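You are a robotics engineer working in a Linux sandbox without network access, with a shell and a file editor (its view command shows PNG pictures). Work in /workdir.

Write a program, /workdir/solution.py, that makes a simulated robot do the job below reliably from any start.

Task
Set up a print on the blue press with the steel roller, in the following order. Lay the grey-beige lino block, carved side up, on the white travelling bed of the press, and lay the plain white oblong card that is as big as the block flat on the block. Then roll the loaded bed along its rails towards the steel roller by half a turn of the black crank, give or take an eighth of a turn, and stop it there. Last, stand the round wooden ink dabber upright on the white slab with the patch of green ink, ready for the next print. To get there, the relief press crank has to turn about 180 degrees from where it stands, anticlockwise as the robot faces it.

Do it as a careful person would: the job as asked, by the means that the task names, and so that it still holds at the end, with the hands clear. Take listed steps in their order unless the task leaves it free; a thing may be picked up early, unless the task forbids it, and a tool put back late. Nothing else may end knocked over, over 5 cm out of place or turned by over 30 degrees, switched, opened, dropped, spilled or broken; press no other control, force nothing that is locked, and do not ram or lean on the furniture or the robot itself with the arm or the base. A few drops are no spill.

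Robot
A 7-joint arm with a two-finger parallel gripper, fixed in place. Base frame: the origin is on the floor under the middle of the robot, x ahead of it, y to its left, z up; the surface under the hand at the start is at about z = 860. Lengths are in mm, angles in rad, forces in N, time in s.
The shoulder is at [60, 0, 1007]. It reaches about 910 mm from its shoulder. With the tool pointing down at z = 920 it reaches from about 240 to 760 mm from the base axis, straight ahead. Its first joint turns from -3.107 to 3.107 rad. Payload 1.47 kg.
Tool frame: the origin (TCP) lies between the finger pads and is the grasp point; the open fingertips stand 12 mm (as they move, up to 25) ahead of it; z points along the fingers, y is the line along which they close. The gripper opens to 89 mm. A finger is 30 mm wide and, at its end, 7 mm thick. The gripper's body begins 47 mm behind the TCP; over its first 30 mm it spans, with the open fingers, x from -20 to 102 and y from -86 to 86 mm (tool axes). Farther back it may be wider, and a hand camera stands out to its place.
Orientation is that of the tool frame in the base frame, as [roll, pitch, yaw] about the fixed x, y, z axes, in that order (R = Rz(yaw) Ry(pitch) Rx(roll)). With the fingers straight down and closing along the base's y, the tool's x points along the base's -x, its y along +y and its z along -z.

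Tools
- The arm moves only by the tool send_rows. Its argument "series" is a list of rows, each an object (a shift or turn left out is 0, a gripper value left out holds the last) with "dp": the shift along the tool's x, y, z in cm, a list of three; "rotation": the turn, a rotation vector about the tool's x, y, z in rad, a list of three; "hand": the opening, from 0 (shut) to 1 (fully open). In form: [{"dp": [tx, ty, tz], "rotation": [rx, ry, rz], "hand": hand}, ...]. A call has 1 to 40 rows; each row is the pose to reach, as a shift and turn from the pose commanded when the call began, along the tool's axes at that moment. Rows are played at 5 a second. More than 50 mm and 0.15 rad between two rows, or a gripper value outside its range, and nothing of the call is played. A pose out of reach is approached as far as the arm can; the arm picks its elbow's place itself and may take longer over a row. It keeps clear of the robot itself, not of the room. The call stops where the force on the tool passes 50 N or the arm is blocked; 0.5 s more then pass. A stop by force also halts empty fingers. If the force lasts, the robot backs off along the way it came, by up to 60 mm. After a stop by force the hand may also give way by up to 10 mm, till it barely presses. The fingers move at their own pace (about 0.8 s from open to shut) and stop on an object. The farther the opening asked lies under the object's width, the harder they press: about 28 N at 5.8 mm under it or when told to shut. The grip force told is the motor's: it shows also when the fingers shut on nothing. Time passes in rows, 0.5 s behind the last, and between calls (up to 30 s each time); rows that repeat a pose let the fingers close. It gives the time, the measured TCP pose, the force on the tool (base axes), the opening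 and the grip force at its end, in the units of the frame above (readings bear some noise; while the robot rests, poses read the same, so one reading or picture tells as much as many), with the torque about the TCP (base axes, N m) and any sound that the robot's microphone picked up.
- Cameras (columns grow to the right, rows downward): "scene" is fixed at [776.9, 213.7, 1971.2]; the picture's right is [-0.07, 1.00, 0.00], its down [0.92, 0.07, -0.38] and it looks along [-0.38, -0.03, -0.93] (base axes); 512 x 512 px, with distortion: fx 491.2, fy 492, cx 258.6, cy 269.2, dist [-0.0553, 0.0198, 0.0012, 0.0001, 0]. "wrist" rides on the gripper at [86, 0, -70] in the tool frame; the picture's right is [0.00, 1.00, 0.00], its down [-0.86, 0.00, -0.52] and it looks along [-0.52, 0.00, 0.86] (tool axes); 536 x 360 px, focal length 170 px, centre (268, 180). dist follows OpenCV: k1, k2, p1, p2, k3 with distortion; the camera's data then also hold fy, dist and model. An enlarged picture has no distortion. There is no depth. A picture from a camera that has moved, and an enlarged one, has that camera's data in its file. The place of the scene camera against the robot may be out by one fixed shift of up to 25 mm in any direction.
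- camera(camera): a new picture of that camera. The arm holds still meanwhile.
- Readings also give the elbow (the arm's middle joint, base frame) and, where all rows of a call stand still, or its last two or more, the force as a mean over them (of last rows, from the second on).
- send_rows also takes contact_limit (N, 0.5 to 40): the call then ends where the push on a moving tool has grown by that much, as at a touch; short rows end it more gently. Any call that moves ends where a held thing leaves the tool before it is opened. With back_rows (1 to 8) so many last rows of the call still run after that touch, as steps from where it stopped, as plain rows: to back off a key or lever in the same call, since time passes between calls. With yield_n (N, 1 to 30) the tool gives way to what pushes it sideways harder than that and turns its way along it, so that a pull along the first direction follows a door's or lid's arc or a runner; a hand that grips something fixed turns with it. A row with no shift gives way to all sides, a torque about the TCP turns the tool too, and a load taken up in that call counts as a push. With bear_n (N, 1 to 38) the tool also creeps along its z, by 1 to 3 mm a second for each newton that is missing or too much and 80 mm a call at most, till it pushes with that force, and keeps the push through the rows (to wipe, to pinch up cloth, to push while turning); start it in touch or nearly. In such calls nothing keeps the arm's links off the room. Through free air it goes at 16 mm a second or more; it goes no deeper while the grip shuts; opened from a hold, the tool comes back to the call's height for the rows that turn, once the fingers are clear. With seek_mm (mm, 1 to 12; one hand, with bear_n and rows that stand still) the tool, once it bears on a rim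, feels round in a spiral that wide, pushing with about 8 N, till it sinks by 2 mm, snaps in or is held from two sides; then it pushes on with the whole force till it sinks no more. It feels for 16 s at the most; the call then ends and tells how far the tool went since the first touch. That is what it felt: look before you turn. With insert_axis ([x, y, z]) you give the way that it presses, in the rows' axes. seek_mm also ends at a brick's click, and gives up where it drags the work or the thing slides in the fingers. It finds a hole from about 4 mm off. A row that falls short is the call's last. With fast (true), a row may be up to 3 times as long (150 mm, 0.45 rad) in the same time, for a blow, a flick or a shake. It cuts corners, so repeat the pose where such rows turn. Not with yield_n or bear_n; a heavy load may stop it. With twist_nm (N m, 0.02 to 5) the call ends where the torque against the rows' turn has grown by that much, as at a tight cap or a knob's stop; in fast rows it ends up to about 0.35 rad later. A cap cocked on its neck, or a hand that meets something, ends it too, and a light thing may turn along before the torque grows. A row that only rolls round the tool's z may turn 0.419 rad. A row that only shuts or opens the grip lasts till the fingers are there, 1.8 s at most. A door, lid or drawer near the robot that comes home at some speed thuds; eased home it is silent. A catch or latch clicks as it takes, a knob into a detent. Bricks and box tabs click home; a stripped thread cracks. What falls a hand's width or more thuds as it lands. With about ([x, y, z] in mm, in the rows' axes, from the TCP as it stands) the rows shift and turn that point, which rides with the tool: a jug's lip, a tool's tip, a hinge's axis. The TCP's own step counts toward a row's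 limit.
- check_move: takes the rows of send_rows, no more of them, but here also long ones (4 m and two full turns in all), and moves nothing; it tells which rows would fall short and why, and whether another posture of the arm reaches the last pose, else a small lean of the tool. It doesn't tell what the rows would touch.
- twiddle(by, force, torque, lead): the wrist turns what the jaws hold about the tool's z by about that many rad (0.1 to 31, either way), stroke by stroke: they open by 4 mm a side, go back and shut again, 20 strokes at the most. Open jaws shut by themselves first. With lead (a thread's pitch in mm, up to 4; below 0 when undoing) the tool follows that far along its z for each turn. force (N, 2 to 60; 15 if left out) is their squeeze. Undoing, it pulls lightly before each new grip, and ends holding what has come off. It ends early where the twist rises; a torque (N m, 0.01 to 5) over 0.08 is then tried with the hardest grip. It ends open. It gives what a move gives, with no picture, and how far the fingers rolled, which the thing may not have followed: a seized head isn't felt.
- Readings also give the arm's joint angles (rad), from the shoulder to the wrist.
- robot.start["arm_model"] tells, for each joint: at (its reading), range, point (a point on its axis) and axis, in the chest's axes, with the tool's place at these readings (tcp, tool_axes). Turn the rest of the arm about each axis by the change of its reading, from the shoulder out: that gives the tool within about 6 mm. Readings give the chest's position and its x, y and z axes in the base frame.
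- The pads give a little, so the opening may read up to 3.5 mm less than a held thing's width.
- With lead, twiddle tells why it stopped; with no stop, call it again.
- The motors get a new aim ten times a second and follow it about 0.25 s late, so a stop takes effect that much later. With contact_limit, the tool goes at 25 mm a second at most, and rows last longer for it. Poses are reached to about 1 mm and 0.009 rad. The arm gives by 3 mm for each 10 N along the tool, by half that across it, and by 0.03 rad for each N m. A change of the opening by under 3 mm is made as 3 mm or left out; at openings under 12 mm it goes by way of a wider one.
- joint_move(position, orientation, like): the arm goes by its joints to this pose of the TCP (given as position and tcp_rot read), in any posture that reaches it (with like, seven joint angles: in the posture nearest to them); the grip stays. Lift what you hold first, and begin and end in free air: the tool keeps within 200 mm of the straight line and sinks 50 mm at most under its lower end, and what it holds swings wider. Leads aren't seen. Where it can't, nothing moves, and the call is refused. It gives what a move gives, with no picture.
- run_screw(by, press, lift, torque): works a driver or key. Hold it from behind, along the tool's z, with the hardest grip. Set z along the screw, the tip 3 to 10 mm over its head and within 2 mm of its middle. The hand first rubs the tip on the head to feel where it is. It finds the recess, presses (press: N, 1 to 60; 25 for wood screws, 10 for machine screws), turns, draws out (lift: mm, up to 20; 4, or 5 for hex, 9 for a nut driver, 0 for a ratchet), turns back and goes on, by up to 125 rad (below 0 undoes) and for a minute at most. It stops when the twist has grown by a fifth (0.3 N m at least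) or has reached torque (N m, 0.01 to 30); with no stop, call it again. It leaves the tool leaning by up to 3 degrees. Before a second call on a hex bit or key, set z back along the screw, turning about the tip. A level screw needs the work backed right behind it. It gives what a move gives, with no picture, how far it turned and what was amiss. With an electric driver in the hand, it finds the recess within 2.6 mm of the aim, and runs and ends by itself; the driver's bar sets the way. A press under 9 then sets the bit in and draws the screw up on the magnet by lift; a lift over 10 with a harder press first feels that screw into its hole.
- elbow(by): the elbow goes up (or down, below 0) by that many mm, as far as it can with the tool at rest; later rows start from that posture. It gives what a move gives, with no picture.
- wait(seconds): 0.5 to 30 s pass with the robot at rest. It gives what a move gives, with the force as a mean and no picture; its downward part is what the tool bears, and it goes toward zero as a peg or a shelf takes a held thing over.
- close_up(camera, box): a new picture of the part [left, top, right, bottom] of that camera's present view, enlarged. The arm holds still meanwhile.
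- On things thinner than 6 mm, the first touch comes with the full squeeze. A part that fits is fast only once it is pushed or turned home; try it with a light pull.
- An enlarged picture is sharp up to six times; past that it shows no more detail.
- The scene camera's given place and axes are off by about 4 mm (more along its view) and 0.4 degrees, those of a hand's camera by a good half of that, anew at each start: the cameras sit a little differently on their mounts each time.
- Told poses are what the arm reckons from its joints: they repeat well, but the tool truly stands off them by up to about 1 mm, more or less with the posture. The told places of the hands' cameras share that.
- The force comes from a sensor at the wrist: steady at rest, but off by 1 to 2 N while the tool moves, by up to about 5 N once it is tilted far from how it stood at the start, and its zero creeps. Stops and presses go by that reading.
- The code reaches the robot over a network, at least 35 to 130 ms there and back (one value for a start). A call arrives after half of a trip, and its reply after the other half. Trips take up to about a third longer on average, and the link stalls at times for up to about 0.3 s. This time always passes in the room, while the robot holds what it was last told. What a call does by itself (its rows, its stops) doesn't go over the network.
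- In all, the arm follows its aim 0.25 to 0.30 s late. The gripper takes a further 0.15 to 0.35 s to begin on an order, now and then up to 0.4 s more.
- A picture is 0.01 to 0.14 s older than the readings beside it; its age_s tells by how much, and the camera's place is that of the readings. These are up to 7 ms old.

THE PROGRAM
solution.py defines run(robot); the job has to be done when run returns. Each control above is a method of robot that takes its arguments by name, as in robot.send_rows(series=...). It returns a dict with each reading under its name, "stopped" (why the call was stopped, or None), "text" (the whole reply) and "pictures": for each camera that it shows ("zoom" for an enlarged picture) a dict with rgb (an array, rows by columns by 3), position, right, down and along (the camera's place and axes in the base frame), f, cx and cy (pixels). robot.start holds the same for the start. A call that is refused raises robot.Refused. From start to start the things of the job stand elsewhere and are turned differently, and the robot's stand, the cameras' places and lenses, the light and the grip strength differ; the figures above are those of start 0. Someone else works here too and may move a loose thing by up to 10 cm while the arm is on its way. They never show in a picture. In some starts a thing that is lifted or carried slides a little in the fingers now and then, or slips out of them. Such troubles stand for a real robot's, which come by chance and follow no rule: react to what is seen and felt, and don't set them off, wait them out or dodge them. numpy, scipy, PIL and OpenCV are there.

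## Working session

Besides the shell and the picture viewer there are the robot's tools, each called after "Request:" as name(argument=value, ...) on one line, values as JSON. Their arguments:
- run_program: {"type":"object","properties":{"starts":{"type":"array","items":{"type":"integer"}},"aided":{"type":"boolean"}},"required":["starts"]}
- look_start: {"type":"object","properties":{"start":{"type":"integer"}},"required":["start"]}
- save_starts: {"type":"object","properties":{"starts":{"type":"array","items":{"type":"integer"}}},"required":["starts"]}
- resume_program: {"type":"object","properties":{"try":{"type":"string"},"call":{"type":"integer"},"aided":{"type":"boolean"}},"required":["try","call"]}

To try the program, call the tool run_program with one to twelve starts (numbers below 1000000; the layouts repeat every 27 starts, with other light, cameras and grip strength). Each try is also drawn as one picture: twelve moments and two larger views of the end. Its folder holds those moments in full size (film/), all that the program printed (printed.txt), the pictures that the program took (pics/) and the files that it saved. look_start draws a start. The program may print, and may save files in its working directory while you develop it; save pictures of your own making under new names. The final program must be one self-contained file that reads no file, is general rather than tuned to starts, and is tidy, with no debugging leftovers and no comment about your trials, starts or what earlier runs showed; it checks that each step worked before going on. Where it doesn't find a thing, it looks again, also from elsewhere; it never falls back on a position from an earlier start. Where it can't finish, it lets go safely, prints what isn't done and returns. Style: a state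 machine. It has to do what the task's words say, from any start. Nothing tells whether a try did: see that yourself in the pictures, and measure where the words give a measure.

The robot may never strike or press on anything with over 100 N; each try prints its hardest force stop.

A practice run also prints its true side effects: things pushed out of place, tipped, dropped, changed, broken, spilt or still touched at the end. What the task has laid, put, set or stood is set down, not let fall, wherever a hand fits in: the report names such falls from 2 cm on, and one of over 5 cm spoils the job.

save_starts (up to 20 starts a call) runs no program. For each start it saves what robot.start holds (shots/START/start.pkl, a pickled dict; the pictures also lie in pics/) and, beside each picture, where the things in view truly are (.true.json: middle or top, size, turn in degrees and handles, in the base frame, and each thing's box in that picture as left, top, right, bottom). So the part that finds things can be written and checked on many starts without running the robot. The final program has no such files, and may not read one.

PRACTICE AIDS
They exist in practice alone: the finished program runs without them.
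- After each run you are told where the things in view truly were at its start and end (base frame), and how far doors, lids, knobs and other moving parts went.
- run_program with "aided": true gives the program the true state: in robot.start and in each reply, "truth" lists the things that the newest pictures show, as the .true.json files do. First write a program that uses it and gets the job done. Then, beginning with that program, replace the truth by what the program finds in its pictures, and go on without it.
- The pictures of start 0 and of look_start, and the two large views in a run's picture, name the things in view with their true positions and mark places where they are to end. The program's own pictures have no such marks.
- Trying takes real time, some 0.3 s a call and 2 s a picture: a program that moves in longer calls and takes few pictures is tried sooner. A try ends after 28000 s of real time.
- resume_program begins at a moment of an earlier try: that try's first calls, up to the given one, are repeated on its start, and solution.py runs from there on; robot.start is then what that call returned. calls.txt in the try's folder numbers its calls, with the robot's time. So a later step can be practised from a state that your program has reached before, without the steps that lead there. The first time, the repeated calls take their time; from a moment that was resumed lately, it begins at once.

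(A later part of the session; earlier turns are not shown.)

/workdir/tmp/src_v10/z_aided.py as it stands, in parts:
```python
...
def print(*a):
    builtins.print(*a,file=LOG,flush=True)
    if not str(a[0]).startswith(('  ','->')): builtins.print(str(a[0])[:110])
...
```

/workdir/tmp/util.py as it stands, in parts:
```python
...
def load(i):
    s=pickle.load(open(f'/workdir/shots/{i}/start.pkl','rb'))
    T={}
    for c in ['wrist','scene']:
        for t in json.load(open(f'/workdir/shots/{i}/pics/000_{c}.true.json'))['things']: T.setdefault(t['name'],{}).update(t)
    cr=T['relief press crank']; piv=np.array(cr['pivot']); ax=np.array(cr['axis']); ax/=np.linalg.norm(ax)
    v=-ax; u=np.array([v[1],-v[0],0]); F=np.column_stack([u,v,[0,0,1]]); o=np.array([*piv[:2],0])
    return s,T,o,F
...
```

```bash
cd /workdir && cat src/d_vision.py
```

```text
# ---------------------------------------------------------------- seeing
# Colours are (lightness, warmth, pinkness) on a log scale, and are judged against the surface round a thing.

COLOUR_AXES = np.array([[1 / 3, 1, 1], [1 / 3, 0, -2], [1 / 3, -1, 1]], np.float32)

# Where a thing is seen; how well its colours and its outline show there, and how much of it is in sight (0 to 1).
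Sighting = namedtuple("Sighting", "pose match support seen")


class View:
    """A picture placed in the arm's working frame; what the hand hides in a wrist picture is left out."""

    def __init__(self, picture, arm, from_wrist=True):
        self.eye = arm.axes.T @ (picture["position"] - arm.origin)
        self.frame = arm.axes.T @ np.column_stack([picture[axis] for axis in ("right", "down", "along")])
        self.focal = np.array([picture["f"], picture.get("fy", picture["f"])])
        self.centre = np.array([picture["cx"], picture["cy"]])
        self.distortion = picture.get("dist", (0.0,) * 5)
        blur = max(0.4, picture["f"] / 600) if from_wrist else 0.6
        self.image = np.log(cv2.GaussianBlur(picture["rgb"].astype(np.float32), (0, 0), blur) + 8) @ COLOUR_AXES
        self.tool = arm.here.R
        if from_wrist:
            self.correct(arm.camera_error)
            self.hide_hand(arm.here._replace(gap=arm.reply["finger_gap"]))

    def correct(self, error):
        """Allows for a shift and a turn of the camera, given in the tool's frame."""
        self.eye = self.eye + self.tool @ error[:3]
        self.frame = Rotation.from_rotvec(self.tool @ error[3:]).as_matrix() @ self.frame

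    def hide_hand(self, hand):
        p, R, gap = hand
        tip, swing = tip_length(gap), knuckle_angle(gap) + rad(27)
        knuckle_y, knuckle_z = 23 + 55 * np.sin(swing), 55 * np.cos(swing) - 97
        heel = [(gap / 2 - 1, tip - 52), (gap / 2 + 16, tip - 42)]
        finger = [(gap / 2 - 1, tip + 1), (gap / 2 + 7, tip + 1), (gap / 2 + 13, tip - 10)]
        knuckle = [(knuckle_y + 4, knuckle_z + 4), (knuckle_y + 8, knuckle_z - 10), (knuckle_y - 35, knuckle_z - 15)]
        hulls = [[(x, side * y, z) for x in (-15, 15) for y, z in heel + part]
                 for part in (finger, knuckle) for side in (-1, 1)]
        hulls.append([(x, y, z) for x, z in ((26, -48), (40, -80)) for y in (-70, 70)])
        for hull in hulls:
            self.hide(placed(np.array(hull), p, R))

    def hide(self, corners):
        """Leaves out what a convex body with those corners hides."""
        pixels, hidden = self.pixels(corners), np.zeros(self.image.shape[:2], np.uint8)
        if np.isfinite(pixels).all():
            cv2.fillConvexPoly(hidden, cv2.convexHull(pixels.astype(np.int32)), 1)
        self.image[hidden > 0] = np.nan

    def pixels(self, points):
        x, y, depth = np.moveaxis((points - self.eye) @ self.frame, -1, 0)
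        x, y = (np.clip(value / np.maximum(depth, 1.0), -9, 9) for value in (x, y))
        k1, k2, p1, p2, k3 = self.distortion
        r2 = np.minimum(x * x + y * y, 1.0)
        radial = 1 + r2 * (k1 + r2 * (k2 + r2 * k3))
        bent = np.stack([x * radial + 2 * p1 * x * y + p2 * (r2 + 2 * x * x),
                         y * radial + 2 * p2 * x * y + p1 * (r2 + 2 * y * y)], -1)
        return np.where(depth[..., None] > 1, bent * self.focal + self.centre, np.nan)

    def colours(self, points):
        """The colours at which points [..., n, 3] are seen; NaN out of sight."""
        pixels = np.nan_to_num(self.pixels(points), nan=-9).astype(np.float32)
        found = cv2.remap(self.image, pixels.reshape(-1, *pixels.shape[-2:]), None, cv2.INTER_LINEAR,
                          borderValue=(np.nan,) * 3)
        return found.reshape(points.shape)

    def surface(self, zone, z):
        """The commonest colour in a zone (x from, x to, y from, y to) at that height; NaN out of sight."""
        colours = self.colours(grid(zone, 5.0, z)).reshape(-1, 3)
        colours = colours[np.isfinite(colours[:, 0])]
        return np.median(colours, 0) if len(colours) > 50 else np.full(3, np.nan)


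def grid(zone, step, z):
    """Points [y, x] that cover a zone."""
    x, y = np.meshgrid(np.arange(zone[0], zone[1], step), np.arange(zone[2], zone[3], step))
    return np.stack([x, y, np.full(x.shape, z)], -1)


def around(place, reach):
    return place[0] - reach, place[0] + reach, place[1] - reach, place[1] + reach


def all_of(*margins):
    """Evidence from -1 to 1 that all the margins are positive; 0 where nothing is seen."""
    return np.nan_to_num(np.tanh(np.min(margins, 0))).astype(np.float32)


def woodiness(colour):
    """Warmth, allowing for the way in which wood pales in bright light."""
    return colour[..., 1] + 0.35 * np.maximum(colour[..., 0], -0.4)


def like_lino(colour):
    light, warmth, pink = np.moveaxis(colour, -1, 0)
    return all_of((-0.055 - woodiness(colour)) / 0.06, (0.41 - light + warmth) / 0.05, (light + 0.9) / 0.2,
                  (warmth + 0.36) / 0.05, (0.07 - np.abs(pink + 0.01)) / 0.02)


def like_lino_on_white(colour):
    return all_of((colour[..., 1] - 0.1) / 0.04, (-0.2 - colour[..., 0]) / 0.1, (colour[..., 0] + 1.3) / 0.2)


def like_paper(colour):
    light, warmth, pink = np.moveaxis(colour, -1, 0)
    return all_of((light - warmth - 0.4) / 0.12, (-0.14 - warmth) / 0.06, (light - 0.02) / 0.1, (pink + 0.07) / 0.03)


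def like_bench(colour):
    return all_of((woodiness(colour) + 0.13) / 0.04, (0.05 - colour[..., 2]) / 0.02, (colour[..., 0] + 1.2) / 0.2)


def like_dark_wood(colour):
    light, warmth, pink = np.moveaxis(np.nan_to_num(colour), -1, 0)
    return np.clip([(-0.3 - light) / 0.6, (warmth + 0.2) / 0.15, 0.4 + pink / 0.17], 0, 1).prod(0)


def like_ink(colour):
    light, _, pink = np.moveaxis(np.nan_to_num(colour), -1, 0)
    return np.clip([(-0.3 - light) / 0.6, (-0.15 - pink) / 0.15], 0, 1).prod(0)


def like_black(colour):
    return all_of((-0.55 - colour[..., 0]) / 0.3, (colour[..., 1] + 0.75) / 0.1)


def best_matches(layers, zone, step, reach, yaws, count):
    """The best poses in the zone, well apart, each with its score.

    A layer is (evidence on the zone's grid widened by `reach`, function that weighs points in the thing's frame)."""
    span = np.arange(-round(reach / step), round(reach / step) + 1) * step
    points = np.stack([*np.meshgrid(span, span), np.zeros((len(span),) * 2)], -1)
    scores = np.array([sum(cv2.matchTemplate(np.float32(evidence), np.float32(weigh(points @ yawed(yaw))), cv2.TM_CCORR)
                           for evidence, weigh in layers) for yaw in yaws])
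    best, found = scores.max(0), []
    for _ in range(count):
        row, column = np.unravel_index(best.argmax(), best.shape)
        pose = np.array([zone[0] + column * step, zone[2] + row * step, yaws[scores[:, row, column].argmax()]])
        found.append((best[row, column], pose))
        cv2.circle(best, (int(column), int(row)), int(12 / step) + 4, -9, -1)
    return found


def widened(zone, step, reach, z):
    reach = round(reach / step) * step
    return grid(np.add(zone, (-reach, reach + step, -reach, reach + step)), step, z)


def balanced(inside, outside):
    return inside / inside.sum() / 2 - outside / outside.sum() / 2


def edge_offsets(view, middles, normals, lengths, reach, scale):
    """For each piece of edge: how far out along its normal the colour within gives way, and how clearly.

    `scale` is what counts as a clear change in each of the colour's three parts."""
    out = np.arange(-reach - 3, reach + 3.1, 0.5)
    along = np.cross(UP, normals)[:, None] * np.outer(lengths, np.linspace(-0.4, 0.4, 9))[..., None]
    points = (middles[:, None] + along)[:, :, None] + normals[:, None, None] * out[:, None]
    colours = view.colours(points.reshape(len(middles), -1, 3)).reshape(points.shape).mean(1)
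    seen = np.isfinite(colours).all((1, 2))
    offsets, strengths = np.zeros(len(middles)), np.full(len(middles), np.nan)
    if seen.any():
        ratio = np.exp((colours[seen] - np.median(colours[seen, :3], (0, 1))) @ np.linalg.inv(COLOUR_AXES))
        unlike = np.linalg.norm((ratio - 1) @ COLOUR_AXES / scale, axis=-1)
        rise = 4 * gaussian_filter1d(unlike, 2.0, order=1, mode="nearest")
        best = (rise[:, 6:-6] / (1 + unlike[:, :-12])).argmax(1) + 6
        near = np.abs(np.arange(len(out)) - best[:, None]) <= 4
        steep = near * np.maximum(rise - 0.6 * (rise * near).max(1, keepdims=True), 1e-6)
        pieces = np.arange(len(best))
        offsets[seen] = steep @ out / steep.sum(1)
        strengths[seen] = np.maximum(unlike[pieces, best + 3], unlike[pieces, best + 6]) - unlike[pieces, best - 6]
    return offsets, strengths


def pieces_of(corners, count):
    """Cuts level edges, from corner to corner with the thing on the left, into (middle, outward normal, length)."""
    pieces = []
    for a, b in zip(np.array(corners[:-1], float), np.array(corners[1:], float)):
        length = np.linalg.norm(b - a)
        pieces += [(a + t * (b - a), np.cross(b - a, UP) / length, 0.9 * length / count)
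                   for t in 0.04 + 0.92 * (np.arange(count) + 0.5) / count]
    return pieces


def measure_pieces(view, pieces, scale, pose, reach):
    """Of the pieces in sight, for a thing at `pose`: places, normals, offsets, strengths, and how the offsets
    grow with the thing's x, y, yaw (by 1/50 rad) and with the blur that swells it."""
    middles, normals, lengths = (np.array(column) for column in zip(*pieces))
    middles, normals = middles @ yawed(pose[2]).T, normals @ yawed(pose[2]).T
    rows = np.column_stack([normals[:, :2], np.cross(middles, normals)[:, 2] / 50, np.ones(len(pieces))])
    middles = middles + at_height(pose, 0)
    offsets, strengths = edge_offsets(view, middles, normals, lengths, reach, scale)
    return [column[np.isfinite(strengths)] for column in (middles, normals, offsets, strengths, rows)]


def best_change(rows, offsets, strengths, reach, stiffness):
    """The change of the unknowns that explains the offsets, bar stray ones, and which pieces bear it out."""
    change = np.zeros(len(stiffness))
    for tolerance in reach / np.array([1, 1.5, 2, 2]):
        weights = np.clip(strengths - 0.4, 0, 1.5) / (1 + ((offsets - rows @ change) / tolerance) ** 2) ** 2
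        change = np.linalg.solve(rows.T * weights @ rows + np.diag(stiffness), rows.T * weights @ offsets)
    return change, (strengths > 0.9) & (np.abs(offsets - rows @ change) < 2.2)


class Oblong:
    """A flat thing, known by its four edges and by its colour, which a round patch in the middle doesn't share.

    The `allowance` is added to its match: more for a faint thing, less for one that others resemble."""

    def __init__(self, half, height, evidence, scale, patch=0.0, allowance=0.0):
        self.half, self.height, self.evidence, self.scale = half, height, evidence, scale
        self.patch, self.allowance = patch, allowance

    def weigh(self, points):
        out, radius = (np.abs(points[..., :2]) - self.half).max(-1), np.linalg.norm(points, axis=-1)
        return balanced((out < 0) & (radius >= self.patch * 1.1), (out > 1) & (out < 11) | (radius < self.patch * 0.8))

    def weigh_rim(self, points):
        off = np.abs((np.abs(points[..., :2]) - self.half).max(-1))
        return balanced(off < 2.5, (off > 5) & (off < 11))

    def fit(self, view, pose, level, reaches=(8.0, 4.0, 3.0)):
        """Moves the outline from `pose` on to the picture's edges: the new pose, its support, and how much is seen."""
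        pieces = pieces_of(outline((0, 0, 0), self.half, level + self.height)[[0, 1, 2, 3, 0]], 4)
        for reach in reaches:
            _, _, offsets, strengths, rows = measure_pieces(view, pieces, self.scale, pose, reach)
            change, shown = best_change(rows, offsets, strengths, reach, (0.03, 0.03, 0.03, 3))
            pose = pose + change[:3] / (1, 1, 50)
        return pose, shown.sum() / max(len(shown), 1), len(shown) / len(pieces)

    def sightings(self, view, zone, level, surface):
        """The likeliest places in the zone, for a thing that rests at `level` on a surface of that colour."""
        step, reach = 3.0, np.hypot(*self.half) + 12
        colours = view.colours(widened(zone, step, reach, level + self.height)) - surface
        change = np.linalg.norm(np.gradient(colours / self.scale, axis=(0, 1)), axis=(0, 3))
        layers = [(0.75 * self.evidence(colours), self.weigh), (all_of(change / 0.6), self.weigh_rim)]
        for match, pose in best_matches(layers, zone, step, reach, rad(np.arange(-90, 90, 5)), 4):
            pose, support, seen = self.fit(view, pose, level)
            yield Sighting(pose, match + self.allowance, support, seen)


class Dabber:
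    """It is known by its dark round foot, part of which the handle hides, and by the pale knob over it."""

    FOOT_Z, KNOB_Z, REACH = 12.0, 85.0, 36.0
    HANDLE = ((26, 11), (40, 9), (55, 11), (70, 13), (80, 14), (92, 9))         # height, radius

    def off_handle(self, points, eye):
        """How far points of the foot's plane lie outside the handle's image; all is given from the foot's middle."""
        spreads = [(eye[2] / (eye[2] - height + self.FOOT_Z), radius) for height, radius in self.HANDLE]
        return np.min([np.linalg.norm(points[..., :2] - eye[:2] * (1 - spread), axis=-1) - radius * spread
                       for spread, radius in spreads], 0)

    def weigh(self, points, eye=None):
        out = np.linalg.norm(points, axis=-1) - DABBER_RADIUS
        off = np.inf if eye is None else self.off_handle(points, eye)
        return balanced((out < -0.5) & (out > -12) & (off > 1), (out < 8) & ((out > 0.5) & (off > 1) | (off < -2)))

    def sightings(self, view, zone, level, surface):
        def best(zone, step, weigh, count):
            points = widened(zone, step, self.REACH, level + self.FOOT_Z)
            evidence = like_dark_wood(view.colours(points) - surface) * (points[..., 0] > BENCH_LEFT)
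            return best_matches([(evidence, weigh)], zone, step, self.REACH, [0.0], count)

        rim = DABBER_RADIUS * heading(np.arange(17) * np.pi / 8)
        for _, rough in best(zone, 3.0, self.weigh, 4):
            eye = view.eye - at_height(rough, level + self.FOOT_Z)
            match, pose = best(around(rough, 16), 1.0, lambda points: self.weigh(points, eye), 1)[0]
            middle = at_height(pose, level + self.FOOT_Z)
            normals = rim[self.off_handle(1.15 * rim, view.eye - middle) > 1] / DABBER_RADIUS
            normals = normals[middle[0] + (DABBER_RADIUS + 5) * normals[:, 0] > BENCH_LEFT]
            inner, outer = (view.colours(middle + normals[None] * (DABBER_RADIUS + out))[0] for out in (-4, 5))
            wood_ends = like_dark_wood(inner - surface) - like_dark_wood(outer - surface) > 0.3
            lighter, _, pinker = (outer - inner).T
            step, seen = wood_ends | (lighter > 0.22) | (pinker < -0.2), np.isfinite(lighter)
            light, warmth, _ = view.colours(at_height(pose, level + self.KNOB_Z)[None, None])[0, 0] - surface
            match *= 3.3 if light > -0.65 and warmth > -0.15 else 1.8
            yield Sighting(pose, match, step[seen].sum() / max(seen.sum(), 1), seen.sum() / max(len(seen), 6))


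LOOKS = {"slab": Oblong(SLAB_HALF, SLAB_THICKNESS, like_paper, (0.12, 0.08, 0.07), patch=45.0, allowance=-0.09),
         "block": Oblong(SHEET_HALF - 1.5, THICKNESS["block"], like_lino, (0.25, 0.08, 0.07), allowance=0.09),
         "card": Oblong(SHEET_HALF, THICKNESS["card"], like_paper, (0.12, 0.08, 0.07)),
         "dabber": Dabber()}
BLOCK_ON_BED = Oblong(SHEET_HALF - 1.5, THICKNESS["block"], like_lino_on_white, (0.15, 0.08, 0.1))
CARD_ON_BLOCK = Oblong(SHEET_HALF, THICKNESS["card"], None, (0.05, 0.08, 0.1))


def likeliest(sightings, leniency=0.0):
    """The best of the sightings that are good enough, or None."""
    good = [one for one in sightings if one.match > 0.42 and one.seen > 0.6
            and min(one.support - 0.6, one.match + one.support - 1.25) > -leniency]
    return max(good, key=lambda one: one.match + one.support * np.sqrt(one.seen), default=None)


def dabber_outline(middles, axes, eye):
    """Points [pose, n] on the outline of dabbers with those foot middles and axes, and their outward normals."""
    middles, axes, parts = middles[:, None], axes[:, None], []
    for rings, count in ((DABBER_FOOT, 14), (DABBER_KNOB, 10)):
        sight = unit(middles + rings[:, 0].mean() * axes - eye)
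        side, angles = unit(np.cross(axes, sight)), (np.arange(count)[:, None] + 0.5) * 2 * np.pi / count
        normals = np.cos(angles) * np.cross(sight, side) + np.sin(angles) * side
        along = (normals * axes).sum(-1, keepdims=True)
        outermost = rings[(rings[:, 0] * along + rings[:, 1] * np.sqrt(1 - along ** 2)).argmax(-1)]
        parts.append((middles + outermost[..., :1] * axes + outermost[..., 1:] * unit(normals - along * axes), normals))
    for sense in (1, -1):
        normals = sense * np.repeat(unit(np.cross(axes, middles - eye)), len(DABBER_SHAFT), 1)
        parts.append((middles + DABBER_SHAFT[:, :1] * axes + DABBER_SHAFT[:, 1:] * normals, normals))
    return [np.concatenate(column, 1) for column in zip(*parts)]


def fit_dabber(views, surfaces, rough, level, tilt):
    """How well the outline and the pale handle of a dabber with that tilt show near a place (to 1), and its pose."""
    pose = at_height(rough, 0.0)
    for shifts, turns in ((np.arange(-12, 13, 3), np.arange(0, 360, 6)), (np.arange(-2, 3), np.arange(-6, 7, 1.5))):
        poses = pose + np.array(list(product(shifts, shifts, rad(turns) if tilt else [0.0])))
        middles = poses * (1, 1, 0) + (level + foot_height(tilt)) * UP
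        axes, scores = np.sin(tilt) * heading(poses[:, 2]) + np.cos(tilt) * UP, 0.0
        for view in views:
            rim, normals = dabber_outline(middles, axes, view.eye)
            colours = [view.colours(rim + out * normals) for out in (-6, -2, 2, 6)]
            within, across, beyond = np.linalg.norm(np.diff(colours, axis=0) / (0.2, 0.08, 0.1), axis=-1)
            scores += np.nan_to_num(np.tanh((across - np.minimum(within, beyond)) / 1.5)).mean(1) / len(views)
        best = scores.argmax()
        pose = poses[best]
    core = middles[best] + np.outer(np.arange(25, 76, 5), axes[best])
    colours = np.array([view.colours(core[None]) - surface for view, surface in zip(views, surfaces)])
    wooden = (colours[..., 0] > -0.65) & (woodiness(colours) > -0.06) & (colours[..., 2] > -0.06)
    return scores[best] - 0.3 * (1 - wooden.mean()), pose


def spot_posture(views, surfaces, zone, slab):
    """How a dabber rests in the zone: the pose of its foot's middle, the height of what bears it, and its tilt.

    Gives None where none shows."""
    def foot(points):
        radius = np.linalg.norm(points, axis=-1)
        return balanced(radius < 19, (radius > 25) & (radius < 34))

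    points = widened(zone, 2.0, 36.0, BENCH_Z + 20)
    off_ink = np.linalg.norm(points[..., :2] - slab[:2], axis=-1) > SLAB_HALF[0]
    colours = [view.colours(points) - surface for view, surface in zip(views, surfaces)]
    layers = [(np.maximum(like_dark_wood(one), like_ink(one) * off_ink), foot) for one in colours]
    best, posture = 0.58, None
    for (_, rough), tilt in product(best_matches(layers, zone, 2.0, 36.0, [0.0], 4), DABBER_TILTS):
        on_slab = clearance([standing(slab, SLAB_HALF, BENCH_Z, SLAB_THICKNESS)], at_height(rough, BENCH_Z)) < 0
        level = BENCH_Z + SLAB_THICKNESS * on_slab
        score, pose = fit_dabber(views, surfaces, rough, level, tilt)
        if score > best:
            best, posture = score, (pose, level, tilt)
    return posture


def spot_stack(view, near, bed_x, white):
    """The poses of the card and of the block under it, near a pose on the bed; None if no card shows there."""
    def card_rim(points):
        out = (np.abs(points[..., :2]) - SHEET_HALF).max(-1)
        return balanced((out < 0) & (out > -6), (out > 0) & (out < 4))

    step, reach, level = 1.5, 85.0, BED_Z + THICKNESS["block"]
    zone, yaws = np.add(around(near, 48), (0, 0, -42, 0)), near[2] + rad(np.arange(-30, 31, 2))
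    colours = view.colours(widened(zone, step, reach, level)) - white
    paper = np.nan_to_num(np.clip(colours[..., 0] / 0.25, -1, 0.3) - np.clip(colours[..., 1] / 0.15, 0, 1))
    card, support, _ = CARD_ON_BLOCK.fit(view, best_matches([(paper, card_rim)], zone, step, reach, yaws, 1)[0][1],
                                         level, (4.0, 3.0))
    points = widened(zone, step, reach, level)
    out = (np.abs((points - at_height(card, level)) @ yawed(card[2]))[..., :2] - SHEET_HALF).max(-1)
    lino = like_lino_on_white(colours)
    if support < 0.55 or (lino[out < -3] > 0).mean() > 0.15:
        return None

    def block_top(points):
        return (np.abs(points[..., :2]) <= SHEET_HALF).all(-1)

    on_bed = (np.abs(points[..., :2] - (bed_x, 0)) < BED_HALF - 4).all(-1)
    bare = np.where(out > 0, np.where(on_bed, lino, -0.2), 0.01)
    return card, best_matches([(bare, block_top)], zone, step, reach, card[2] + rad(np.arange(-30, 31)), 1)[0][1]


def shows_carving(view, pose, level):
    """Whether the lightness varies over the middle of the block, whose back is plain."""
    points = placed(grid((-42, 42, -26, 26), 1.0, THICKNESS["block"]), at_height(pose, level), yawed(pose[2]))
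    light = view.colours(points)[..., 0]
    light = np.where(np.isfinite(light), light, np.nanmedian(light))
    return np.median(np.abs(cv2.GaussianBlur(light, (0, 0), 1.5) - cv2.GaussianBlur(light, (0, 0), 8))) > 0.018


def spot_press(views, zone, step, yaws):
    """The press's rough pose in the zone, by its blue foot and its white bed, and how well it matches (to 1)."""
    def within(points, *parts):
        x, y = points[..., 0], points[..., 1]
        return np.any([(x > x0) & (x < x1) & (y > y0) & (y < y1) for x0, x1, y0, y1 in parts], 0)

    def foot(points):
        return balanced(within(points, (-288, 293, -116, -98), (70, 293, -116, 60)),
                        within(points, (-288, 335, -160, -120), (300, 335, -120, 60)))

    def bed(points):
        return balanced(within(points, (-280, -55, -88, 88)),
                        within(points, (-310, 290, -120, -96), (-310, -288, -96, 88), (70, 290, -96, 88)))

    reach, blue, white = 375.0, 0.0, 0.0
    for view in views:
        low, high = (view.colours(widened(zone, step, reach, z)) for z in (BENCH_Z + 12, BED_Z))
        usual = np.nanmedian(view.image[..., 0])
        blue += all_of((-0.2 - low[..., 1]) / 0.15, (usual - 0.2 - low[..., 0]) / 0.2) / len(views)
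        white += all_of((0.24 - np.abs(high[..., 1])) / 0.06, (high[..., 0] - usual + 0.1) / 0.15) / len(views)
    match, pose = best_matches([(blue / 2, foot), (white / 2, bed)], zone, step, reach, yaws, 1)[0]
    return pose, match


def fit_press(views, pose):
    """The press's exact pose and the error of the hand's camera, by the edges of the foot and of the bed in
    several views; and their support. The views are corrected on the way."""
    foot = [piece for corners, count in (([(-285, -114.5), (-60, -114.5)], 6), ([(60, -114.5), (285, -114.5)], 6),
                                         ([(290, -60), (290, 60)], 4))
            for piece in pieces_of([(x, y, BENCH_Z + 12.5) for x, y in corners], count)]
    bed = pieces_of(outline((BED_X, 0, 0), BED_HALF, BED_Z)[[0, 1, 2, 3, 0]], 6)
    error, units = np.zeros(6), np.array([1, 1, 1, 400, 400, 400])
    stiffness = np.array([0.01, 0.01, 0.01, 2, 1, 1, 0.5, 3, 3, 3])
    for reach in (16.0, 8.0, 4.0, 3.0):
        found = []
        for view, (pieces, scale) in product(views, ((foot, (0.5, 0.5, 2.0)), (bed, (0.15, 0.2, 0.2)))):
            places, normals, offsets, strengths, rows = measure_pieces(view, pieces, scale, pose, reach)
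            rays = places - view.eye
            slopes = (rays * normals).sum(1) / rays[:, 2]        # above 0 the side under the edge shows
            by_shift = np.outer(slopes, UP) - normals
            by_error = np.hstack([by_shift @ view.tool, np.cross(rays, by_shift) @ view.tool])
            found.append([part[slopes < 0.1] for part in
                          (np.hstack([rows, by_error / units]), offsets + by_error @ error, strengths)])
        change, shown = best_change(*map(np.concatenate, zip(*found)), reach, stiffness)
        for view in views:
            view.correct(change[4:] / units - error)
        pose, error = pose + change[:3] / (1, 1, 50), change[4:] / units
    return pose, error, shown.sum() / max(len(shown), 40)


def straight_edge(view, corners, count, scale):
    """How far outward of the corners' line an edge is seen; None where it doesn't show."""
    middles, normals, lengths = (np.array(column) for column in zip(*pieces_of(corners, count)))
    offsets, strengths = edge_offsets(view, middles, normals, lengths, 7.0, scale)
    offsets = offsets[strengths > 0.9]
    agreeing = np.abs(offsets - offsets[:, None]) < 1.5
    if len(offsets) == 0 or agreeing.sum(1).max() < max(3, count / 4):
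        return None
    return offsets[agreeing[agreeing.sum(1).argmax()]].mean()


def steepest_rise(profile, width):
    """Where the profile rises most, comparing `width` values on either side."""
    return np.convolve(profile, np.repeat([1, -1], width), "valid").argmax() + width


def spot_bench_edge(view, wood, xs, ys):
    """The y of the bench's front edge in that stretch, or None."""
    points = grid((*xs, *ys), 2.0, BENCH_Z)
    y = points[steepest_rise(like_bench(view.colours(points) - wood).mean(1), 6), 0, 1] - 1
    offset = straight_edge(view, [(x, y, BENCH_Z) for x in xs], int((xs[1] - xs[0]) / 25), (0.25, 0.08, 0.06))
    return None if offset is None else y - offset


def bed_colour(view, x):
    """The colour of the bed's long margins, between x and the roller."""
    colours = view.colours(np.concatenate([grid((x, -55, y, y + 18), 3.0, BED_Z) for y in (-84, 66)])).reshape(-1, 3)
    return np.nanmedian(colours[np.argsort(-colours[:, 0])[:len(colours) // 2]], 0)


def spot_bed(view):
    """The x of the bed's middle, by its left end, or None."""
    points = grid((-340, -70, -70, 10), 2.0, BED_Z)
    colours = view.colours(points) - bed_colour(view, -150)
    white = all_of((colours[..., 0] + 0.35) / 0.1, (0.15 - np.abs(colours[..., 1])) / 0.05)
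    x = points[0, steepest_rise(white.mean(0), 12), 0] - 1
    offset = straight_edge(view, [(x, y, BED_Z) for y in (10, -75)], 6, (0.15, 0.2, 0.2))
    return None if offset is None else x - offset + BED_HALF[0]


def spot_crank(view, wood, near):
    """The crank's angle: the given one, or one near it where its black handle shows clearly."""
    angles = near + rad(np.arange(-12.0, 13.0))
    y, out = (part.ravel() for part in np.meshgrid(np.arange(HANDLE_Y[0] - 14, -132, 3), np.arange(-22.0, 23, 2)))
    axis = handle_point(angles[:, None], y)
    across = np.cross(axis - view.eye, (0, 1, 0))
    points = axis + out[:, None] * across / np.linalg.norm(across, axis=-1, keepdims=True)
    beyond = np.maximum(np.abs(out) - HANDLE_RADIUS, HANDLE_Y[0] - y)
    scores = gaussian_filter1d(like_black(view.colours(points) - wood) @ balanced(beyond < -1, beyond > 2), 2)
    return angles[scores.argmax()] if scores.max() > 0.55 else near
```

```bash
cd /workdir && python - <<'P'
import pickle,numpy as np
R=pickle.load(open('tmp/hm.pkl','rb'))
print(len(R))
for r in R:
    flagged=r[4]>=.3 and not(r[5]>.5 and r[6]<6)
    if r[7]>.02 and r[8]<.4 or flagged: print(*r[:4],'seen %.2f sup %.2f d %.0f area %.2f own %.2f bench %.2f'%r[4:],'FLAG' if flagged else '')
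X=np.array([r[4:] for r in R]); print('blind', ((X[:,0]<.3)&(X[:,3]<.1)).mean(), (X[:,0]<.3).mean())
P
cat runs/082_start5048/log.txt | cut -c1-200 | tail -50
```

```text
431
047_start3037 9 block slide_sheet seen 0.06 sup 1.00 d 1 area 0.15 own 0.01 bench 0.01 
047_start3038 21 card lay_sheet seen 0.75 sup 0.75 d 1 area 0.85 own 0.00 bench 0.97 
047_start3039 17 card slide_sheet seen 0.50 sup 0.38 d 2 area 0.94 own 0.12 bench 0.88 FLAG
047_start3042 9 block slide_sheet seen 0.56 sup 0.67 d 7 area 1.00 own 0.59 bench 0.87 FLAG
047_start3042 11 block slide_sheet seen 0.56 sup 0.67 d 7 area 1.00 own 0.56 bench 0.87 FLAG
060_start5004 9 block try_push seen 0.06 sup 0.00 d 4 area 0.60 own 0.00 bench 1.00 
060_start5008 9 block try_push seen 0.00 sup 0.00 d 0 area 0.13 own 0.07 bench 0.25 
060_start5009 9 block try_push seen 0.00 sup 0.00 d 0 area 0.26 own 0.17 bench 0.00 
060_start5010 9 block try_push seen 0.38 sup 0.50 d 3 area 0.98 own 0.51 bench 0.82 FLAG
060_start5010 11 block try_push seen 0.50 sup 0.50 d 1 area 0.98 own 0.53 bench 0.81 FLAG
071_start1112 18 block try_push seen 0.00 sup 0.00 d 0 area 0.20 own 0.34 bench 0.10 
071_start2051 21 card lay_sheet seen 0.75 sup 0.75 d 1 area 0.86 own 0.00 bench 0.93 
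071_start3031 17 card lay_sheet seen 0.75 sup 0.67 d 7 area 0.86 own 0.94 bench 0.00 FLAG
071_start3031 19 card lay_sheet seen 0.75 sup 0.67 d 7 area 0.86 own 0.94 bench 0.00 FLAG
071_start5004 9 block try_push seen 0.06 sup 0.00 d 3 area 0.71 own 0.29 bench 0.82 
071_start5004 25 card try_push seen 0.12 sup 1.00 d 1 area 0.17 own 0.38 bench 0.00 
071_start5012 15 block lay_sheet seen 0.75 sup 0.50 d 3 area 0.85 own 0.93 bench 0.16 FLAG
071_start5013 9 block try_push seen 0.50 sup 0.25 d 1 area 1.00 own 0.31 bench 0.94 FLAG
071_start5013 11 block try_push seen 0.50 sup 0.38 d 2 area 1.00 own 0.29 bench 0.95 FLAG
071_start5015 15 card try_push seen 0.19 sup 0.00 d 0 area 0.50 own 0.00 bench 0.99 
072_start5016 9 block try_push seen 0.56 sup 0.67 d 8 area 0.96 own 0.95 bench 0.38 FLAG
072_start5016 11 block try_push seen 0.56 sup 0.56 d 8 area 0.96 own 0.23 bench 0.80 FLAG
072_start5022 9 block try_push seen 0.06 sup 0.00 d 1 area 0.21 own 0.05 bench 1.00 
072_start5022 14 block lay_sheet seen 0.81 sup 0.46 d 2 area 0.85 own 0.93 bench 0.45 FLAG
072_start5022 16 block lay_sheet seen 0.81 sup 0.46 d 2 area 0.85 own 0.93 bench 0.45 FLAG
072_start5023 9 block try_push seen 0.62 sup 0.20 d 7 area 1.00 own 0.01 bench 1.00 FLAG
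072_start5023 14 block try_push seen 0.06 sup 1.00 d 1 area 0.18 own 0.29 bench 0.71 
072_start5024 11 block lay_sheet seen 0.81 sup 0.46 d 2 area 0.87 own 0.97 bench 0.32 FLAG
072_start5024 13 block lay_sheet seen 0.81 sup 0.46 d 2 area 0.85 own 0.96 bench 0.35 FLAG
072_start5024 16 block try_push seen 0.56 sup 0.22 d 1 area 0.91 own 0.05 bench 1.00 FLAG
072_start5025 9 block try_push seen 0.56 sup 0.33 d 7 area 0.92 own 0.91 bench 0.35 FLAG
072_start5025 11 block try_push seen 0.50 sup 0.50 d 5 area 0.92 own 0.89 bench 0.33 FLAG
078_start5024 11 block lay_sheet seen 0.81 sup 0.46 d 2 area 0.85 own 0.97 bench 0.37 FLAG
078_start5024 13 block lay_sheet seen 0.81 sup 0.46 d 2 area 0.85 own 0.96 bench 0.37 FLAG
081_start5034 9 block try_push seen 0.56 sup 0.00 d 5 area 0.95 own 0.20 bench 0.83 FLAG
081_start5035 9 block try_push seen 0.00 sup 0.00 d 0 area 0.12 own 0.03 bench 0.50 
081_start5038 9 block try_push seen 0.69 sup 0.00 d 2 area 0.95 own 0.08 bench 0.92 FLAG
081_start5038 12 block try_push seen 0.00 sup 0.00 d 0 area 0.15 own 0.18 bench 0.21 
082_start5046 11 block lay_sheet seen 0.81 sup 0.46 d 3 area 0.81 own 0.92 bench 0.34 FLAG
082_start5046 13 block lay_sheet seen 0.75 sup 0.50 d 4 area 0.81 own 0.92 bench 0.36 FLAG
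082_start5048 9 block try_push seen 0.06 sup 1.00 d 0 area 0.13 own 0.10 bench 0.00 
082_start5048 17 card try_push seen 0.12 sup 0.50 d 8 area 0.47 own 0.04 bench 0.95 
082_start5048 20 card try_push seen 0.38 sup 1.00 d 2 area 0.74 own 0.01 bench 0.00 
082_start5048 24 card try_push seen 0.50 sup 1.00 d 1 area 0.74 own 0.14 bench 0.00 
082_start5052 11 block try_push seen 0.44 sup 0.29 d 3 area 0.97 own 0.94 bench 0.29 FLAG
082_start5052 13 block try_push seen 0.44 sup 0.57 d 7 area 0.97 own 0.96 bench 0.28 FLAG
blind 0.0 0.4802784222737819
  crank 1 bed -161.6 
  camera [ 1.5  2.4 -4.3] shoulder [  91.7 -608.1 1007.1]
  bench True dabber [-313.  -174.4    0. ] z860 edge -376.8 up True
  edge -376.8 slab [ 303.3 -293.3  -45.1] z860 | block [ 102.4 -203.9   -3. ] z860 | card [-130.9 -289.1    0.6] z860 | dabber [-313.  -174.4    0. ] z860
  bench True block [ 103.1 -203.7   -3. ] z860 edge -376.4 up True
-> slide_sheet (step 0, t=41)
   approach 42/84 q [-0.1 -0.3 -0.   2.9 -0.1 -0.3  0.1]
   feel True -0.2
  bench True block [  19.6 -354.3  -53.2] z860 edge -376.4 up True | card [-128.6 -288.9    0.7] z860
-> slide_sheet (step 0, t=78)
   approach 6/84 q [ 0.  -0.6  0.   2.6  0.   1.1  1. ]
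   feel True 0.4
  bench True block [  10.7 -360.9  -53.6] z860 edge -376.4 up True | card [-128.5 -288.9    0.7] z860
-> lay_sheet (step 0, t=103)
   approach 0/8 q [ 1.2 -0.6  0.1  2.7 -0.6  1.6  0.8]
   grip 0 5.5 24.1
   feel True 0.3
  bed True block [-165.4    1.     1. ] z946 | 
-> check_sheet (step 0, t=145)
  bench True card [-129.5 -288.9    0.8] z860 edge -376.7 up True
-> slide_sheet (step 1, t=151)
   approach 6/84 q [ 0.5 -0.1  0.   2.2  0.   1.   0.5]
   feel True 0.8
  bench True card [ -40.9 -363.6   -3. ] z860 edge -376.7 up True
-> lay_sheet (step 1, t=185)
   approach None/16 q [ 0.5 -0.8 -0.1  2.3 -0.   1.5 -0.1]
-> slide_sheet (step 1, t=188)
   approach 12/84 q [ 0.6 -0.6 -0.   2.6 -0.3  1.3 -0.9]
   feel True 0.0
  bench True card [-115.7 -375.8   12.2] z860 edge -376.7 up True
-> slide_sheet (step 1, t=213)
   approach 0/84 q [ 0.8 -0.3  0.1  2.4  0.   1.   2.2]
   feel True 0.6
  bench True card [ -76.  -372.8    4.1] z860 edge -376.7 up True
-> lay_sheet (step 1, t=241)
   approach None/16 q [ 0.6 -0.7  0.   2.2 -0.1  1.4  0.7]
-> slide_sheet (step 1, t=244)
   approach 12/84 q [ 0.7 -0.6  0.   2.6 -0.3  1.3 -0.9]
   feel True 0.0
  bench False card - z860 edge -376.7 up True
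  bed False card - z860 | block [-165.4    1.     1. ] z946
   grip 89 88.8 0.2
Not finished (the card is nowhere to be seen): the card is not laid on the block; the crank is not turned by half a turn; the dabber does not stand on the slab.
```

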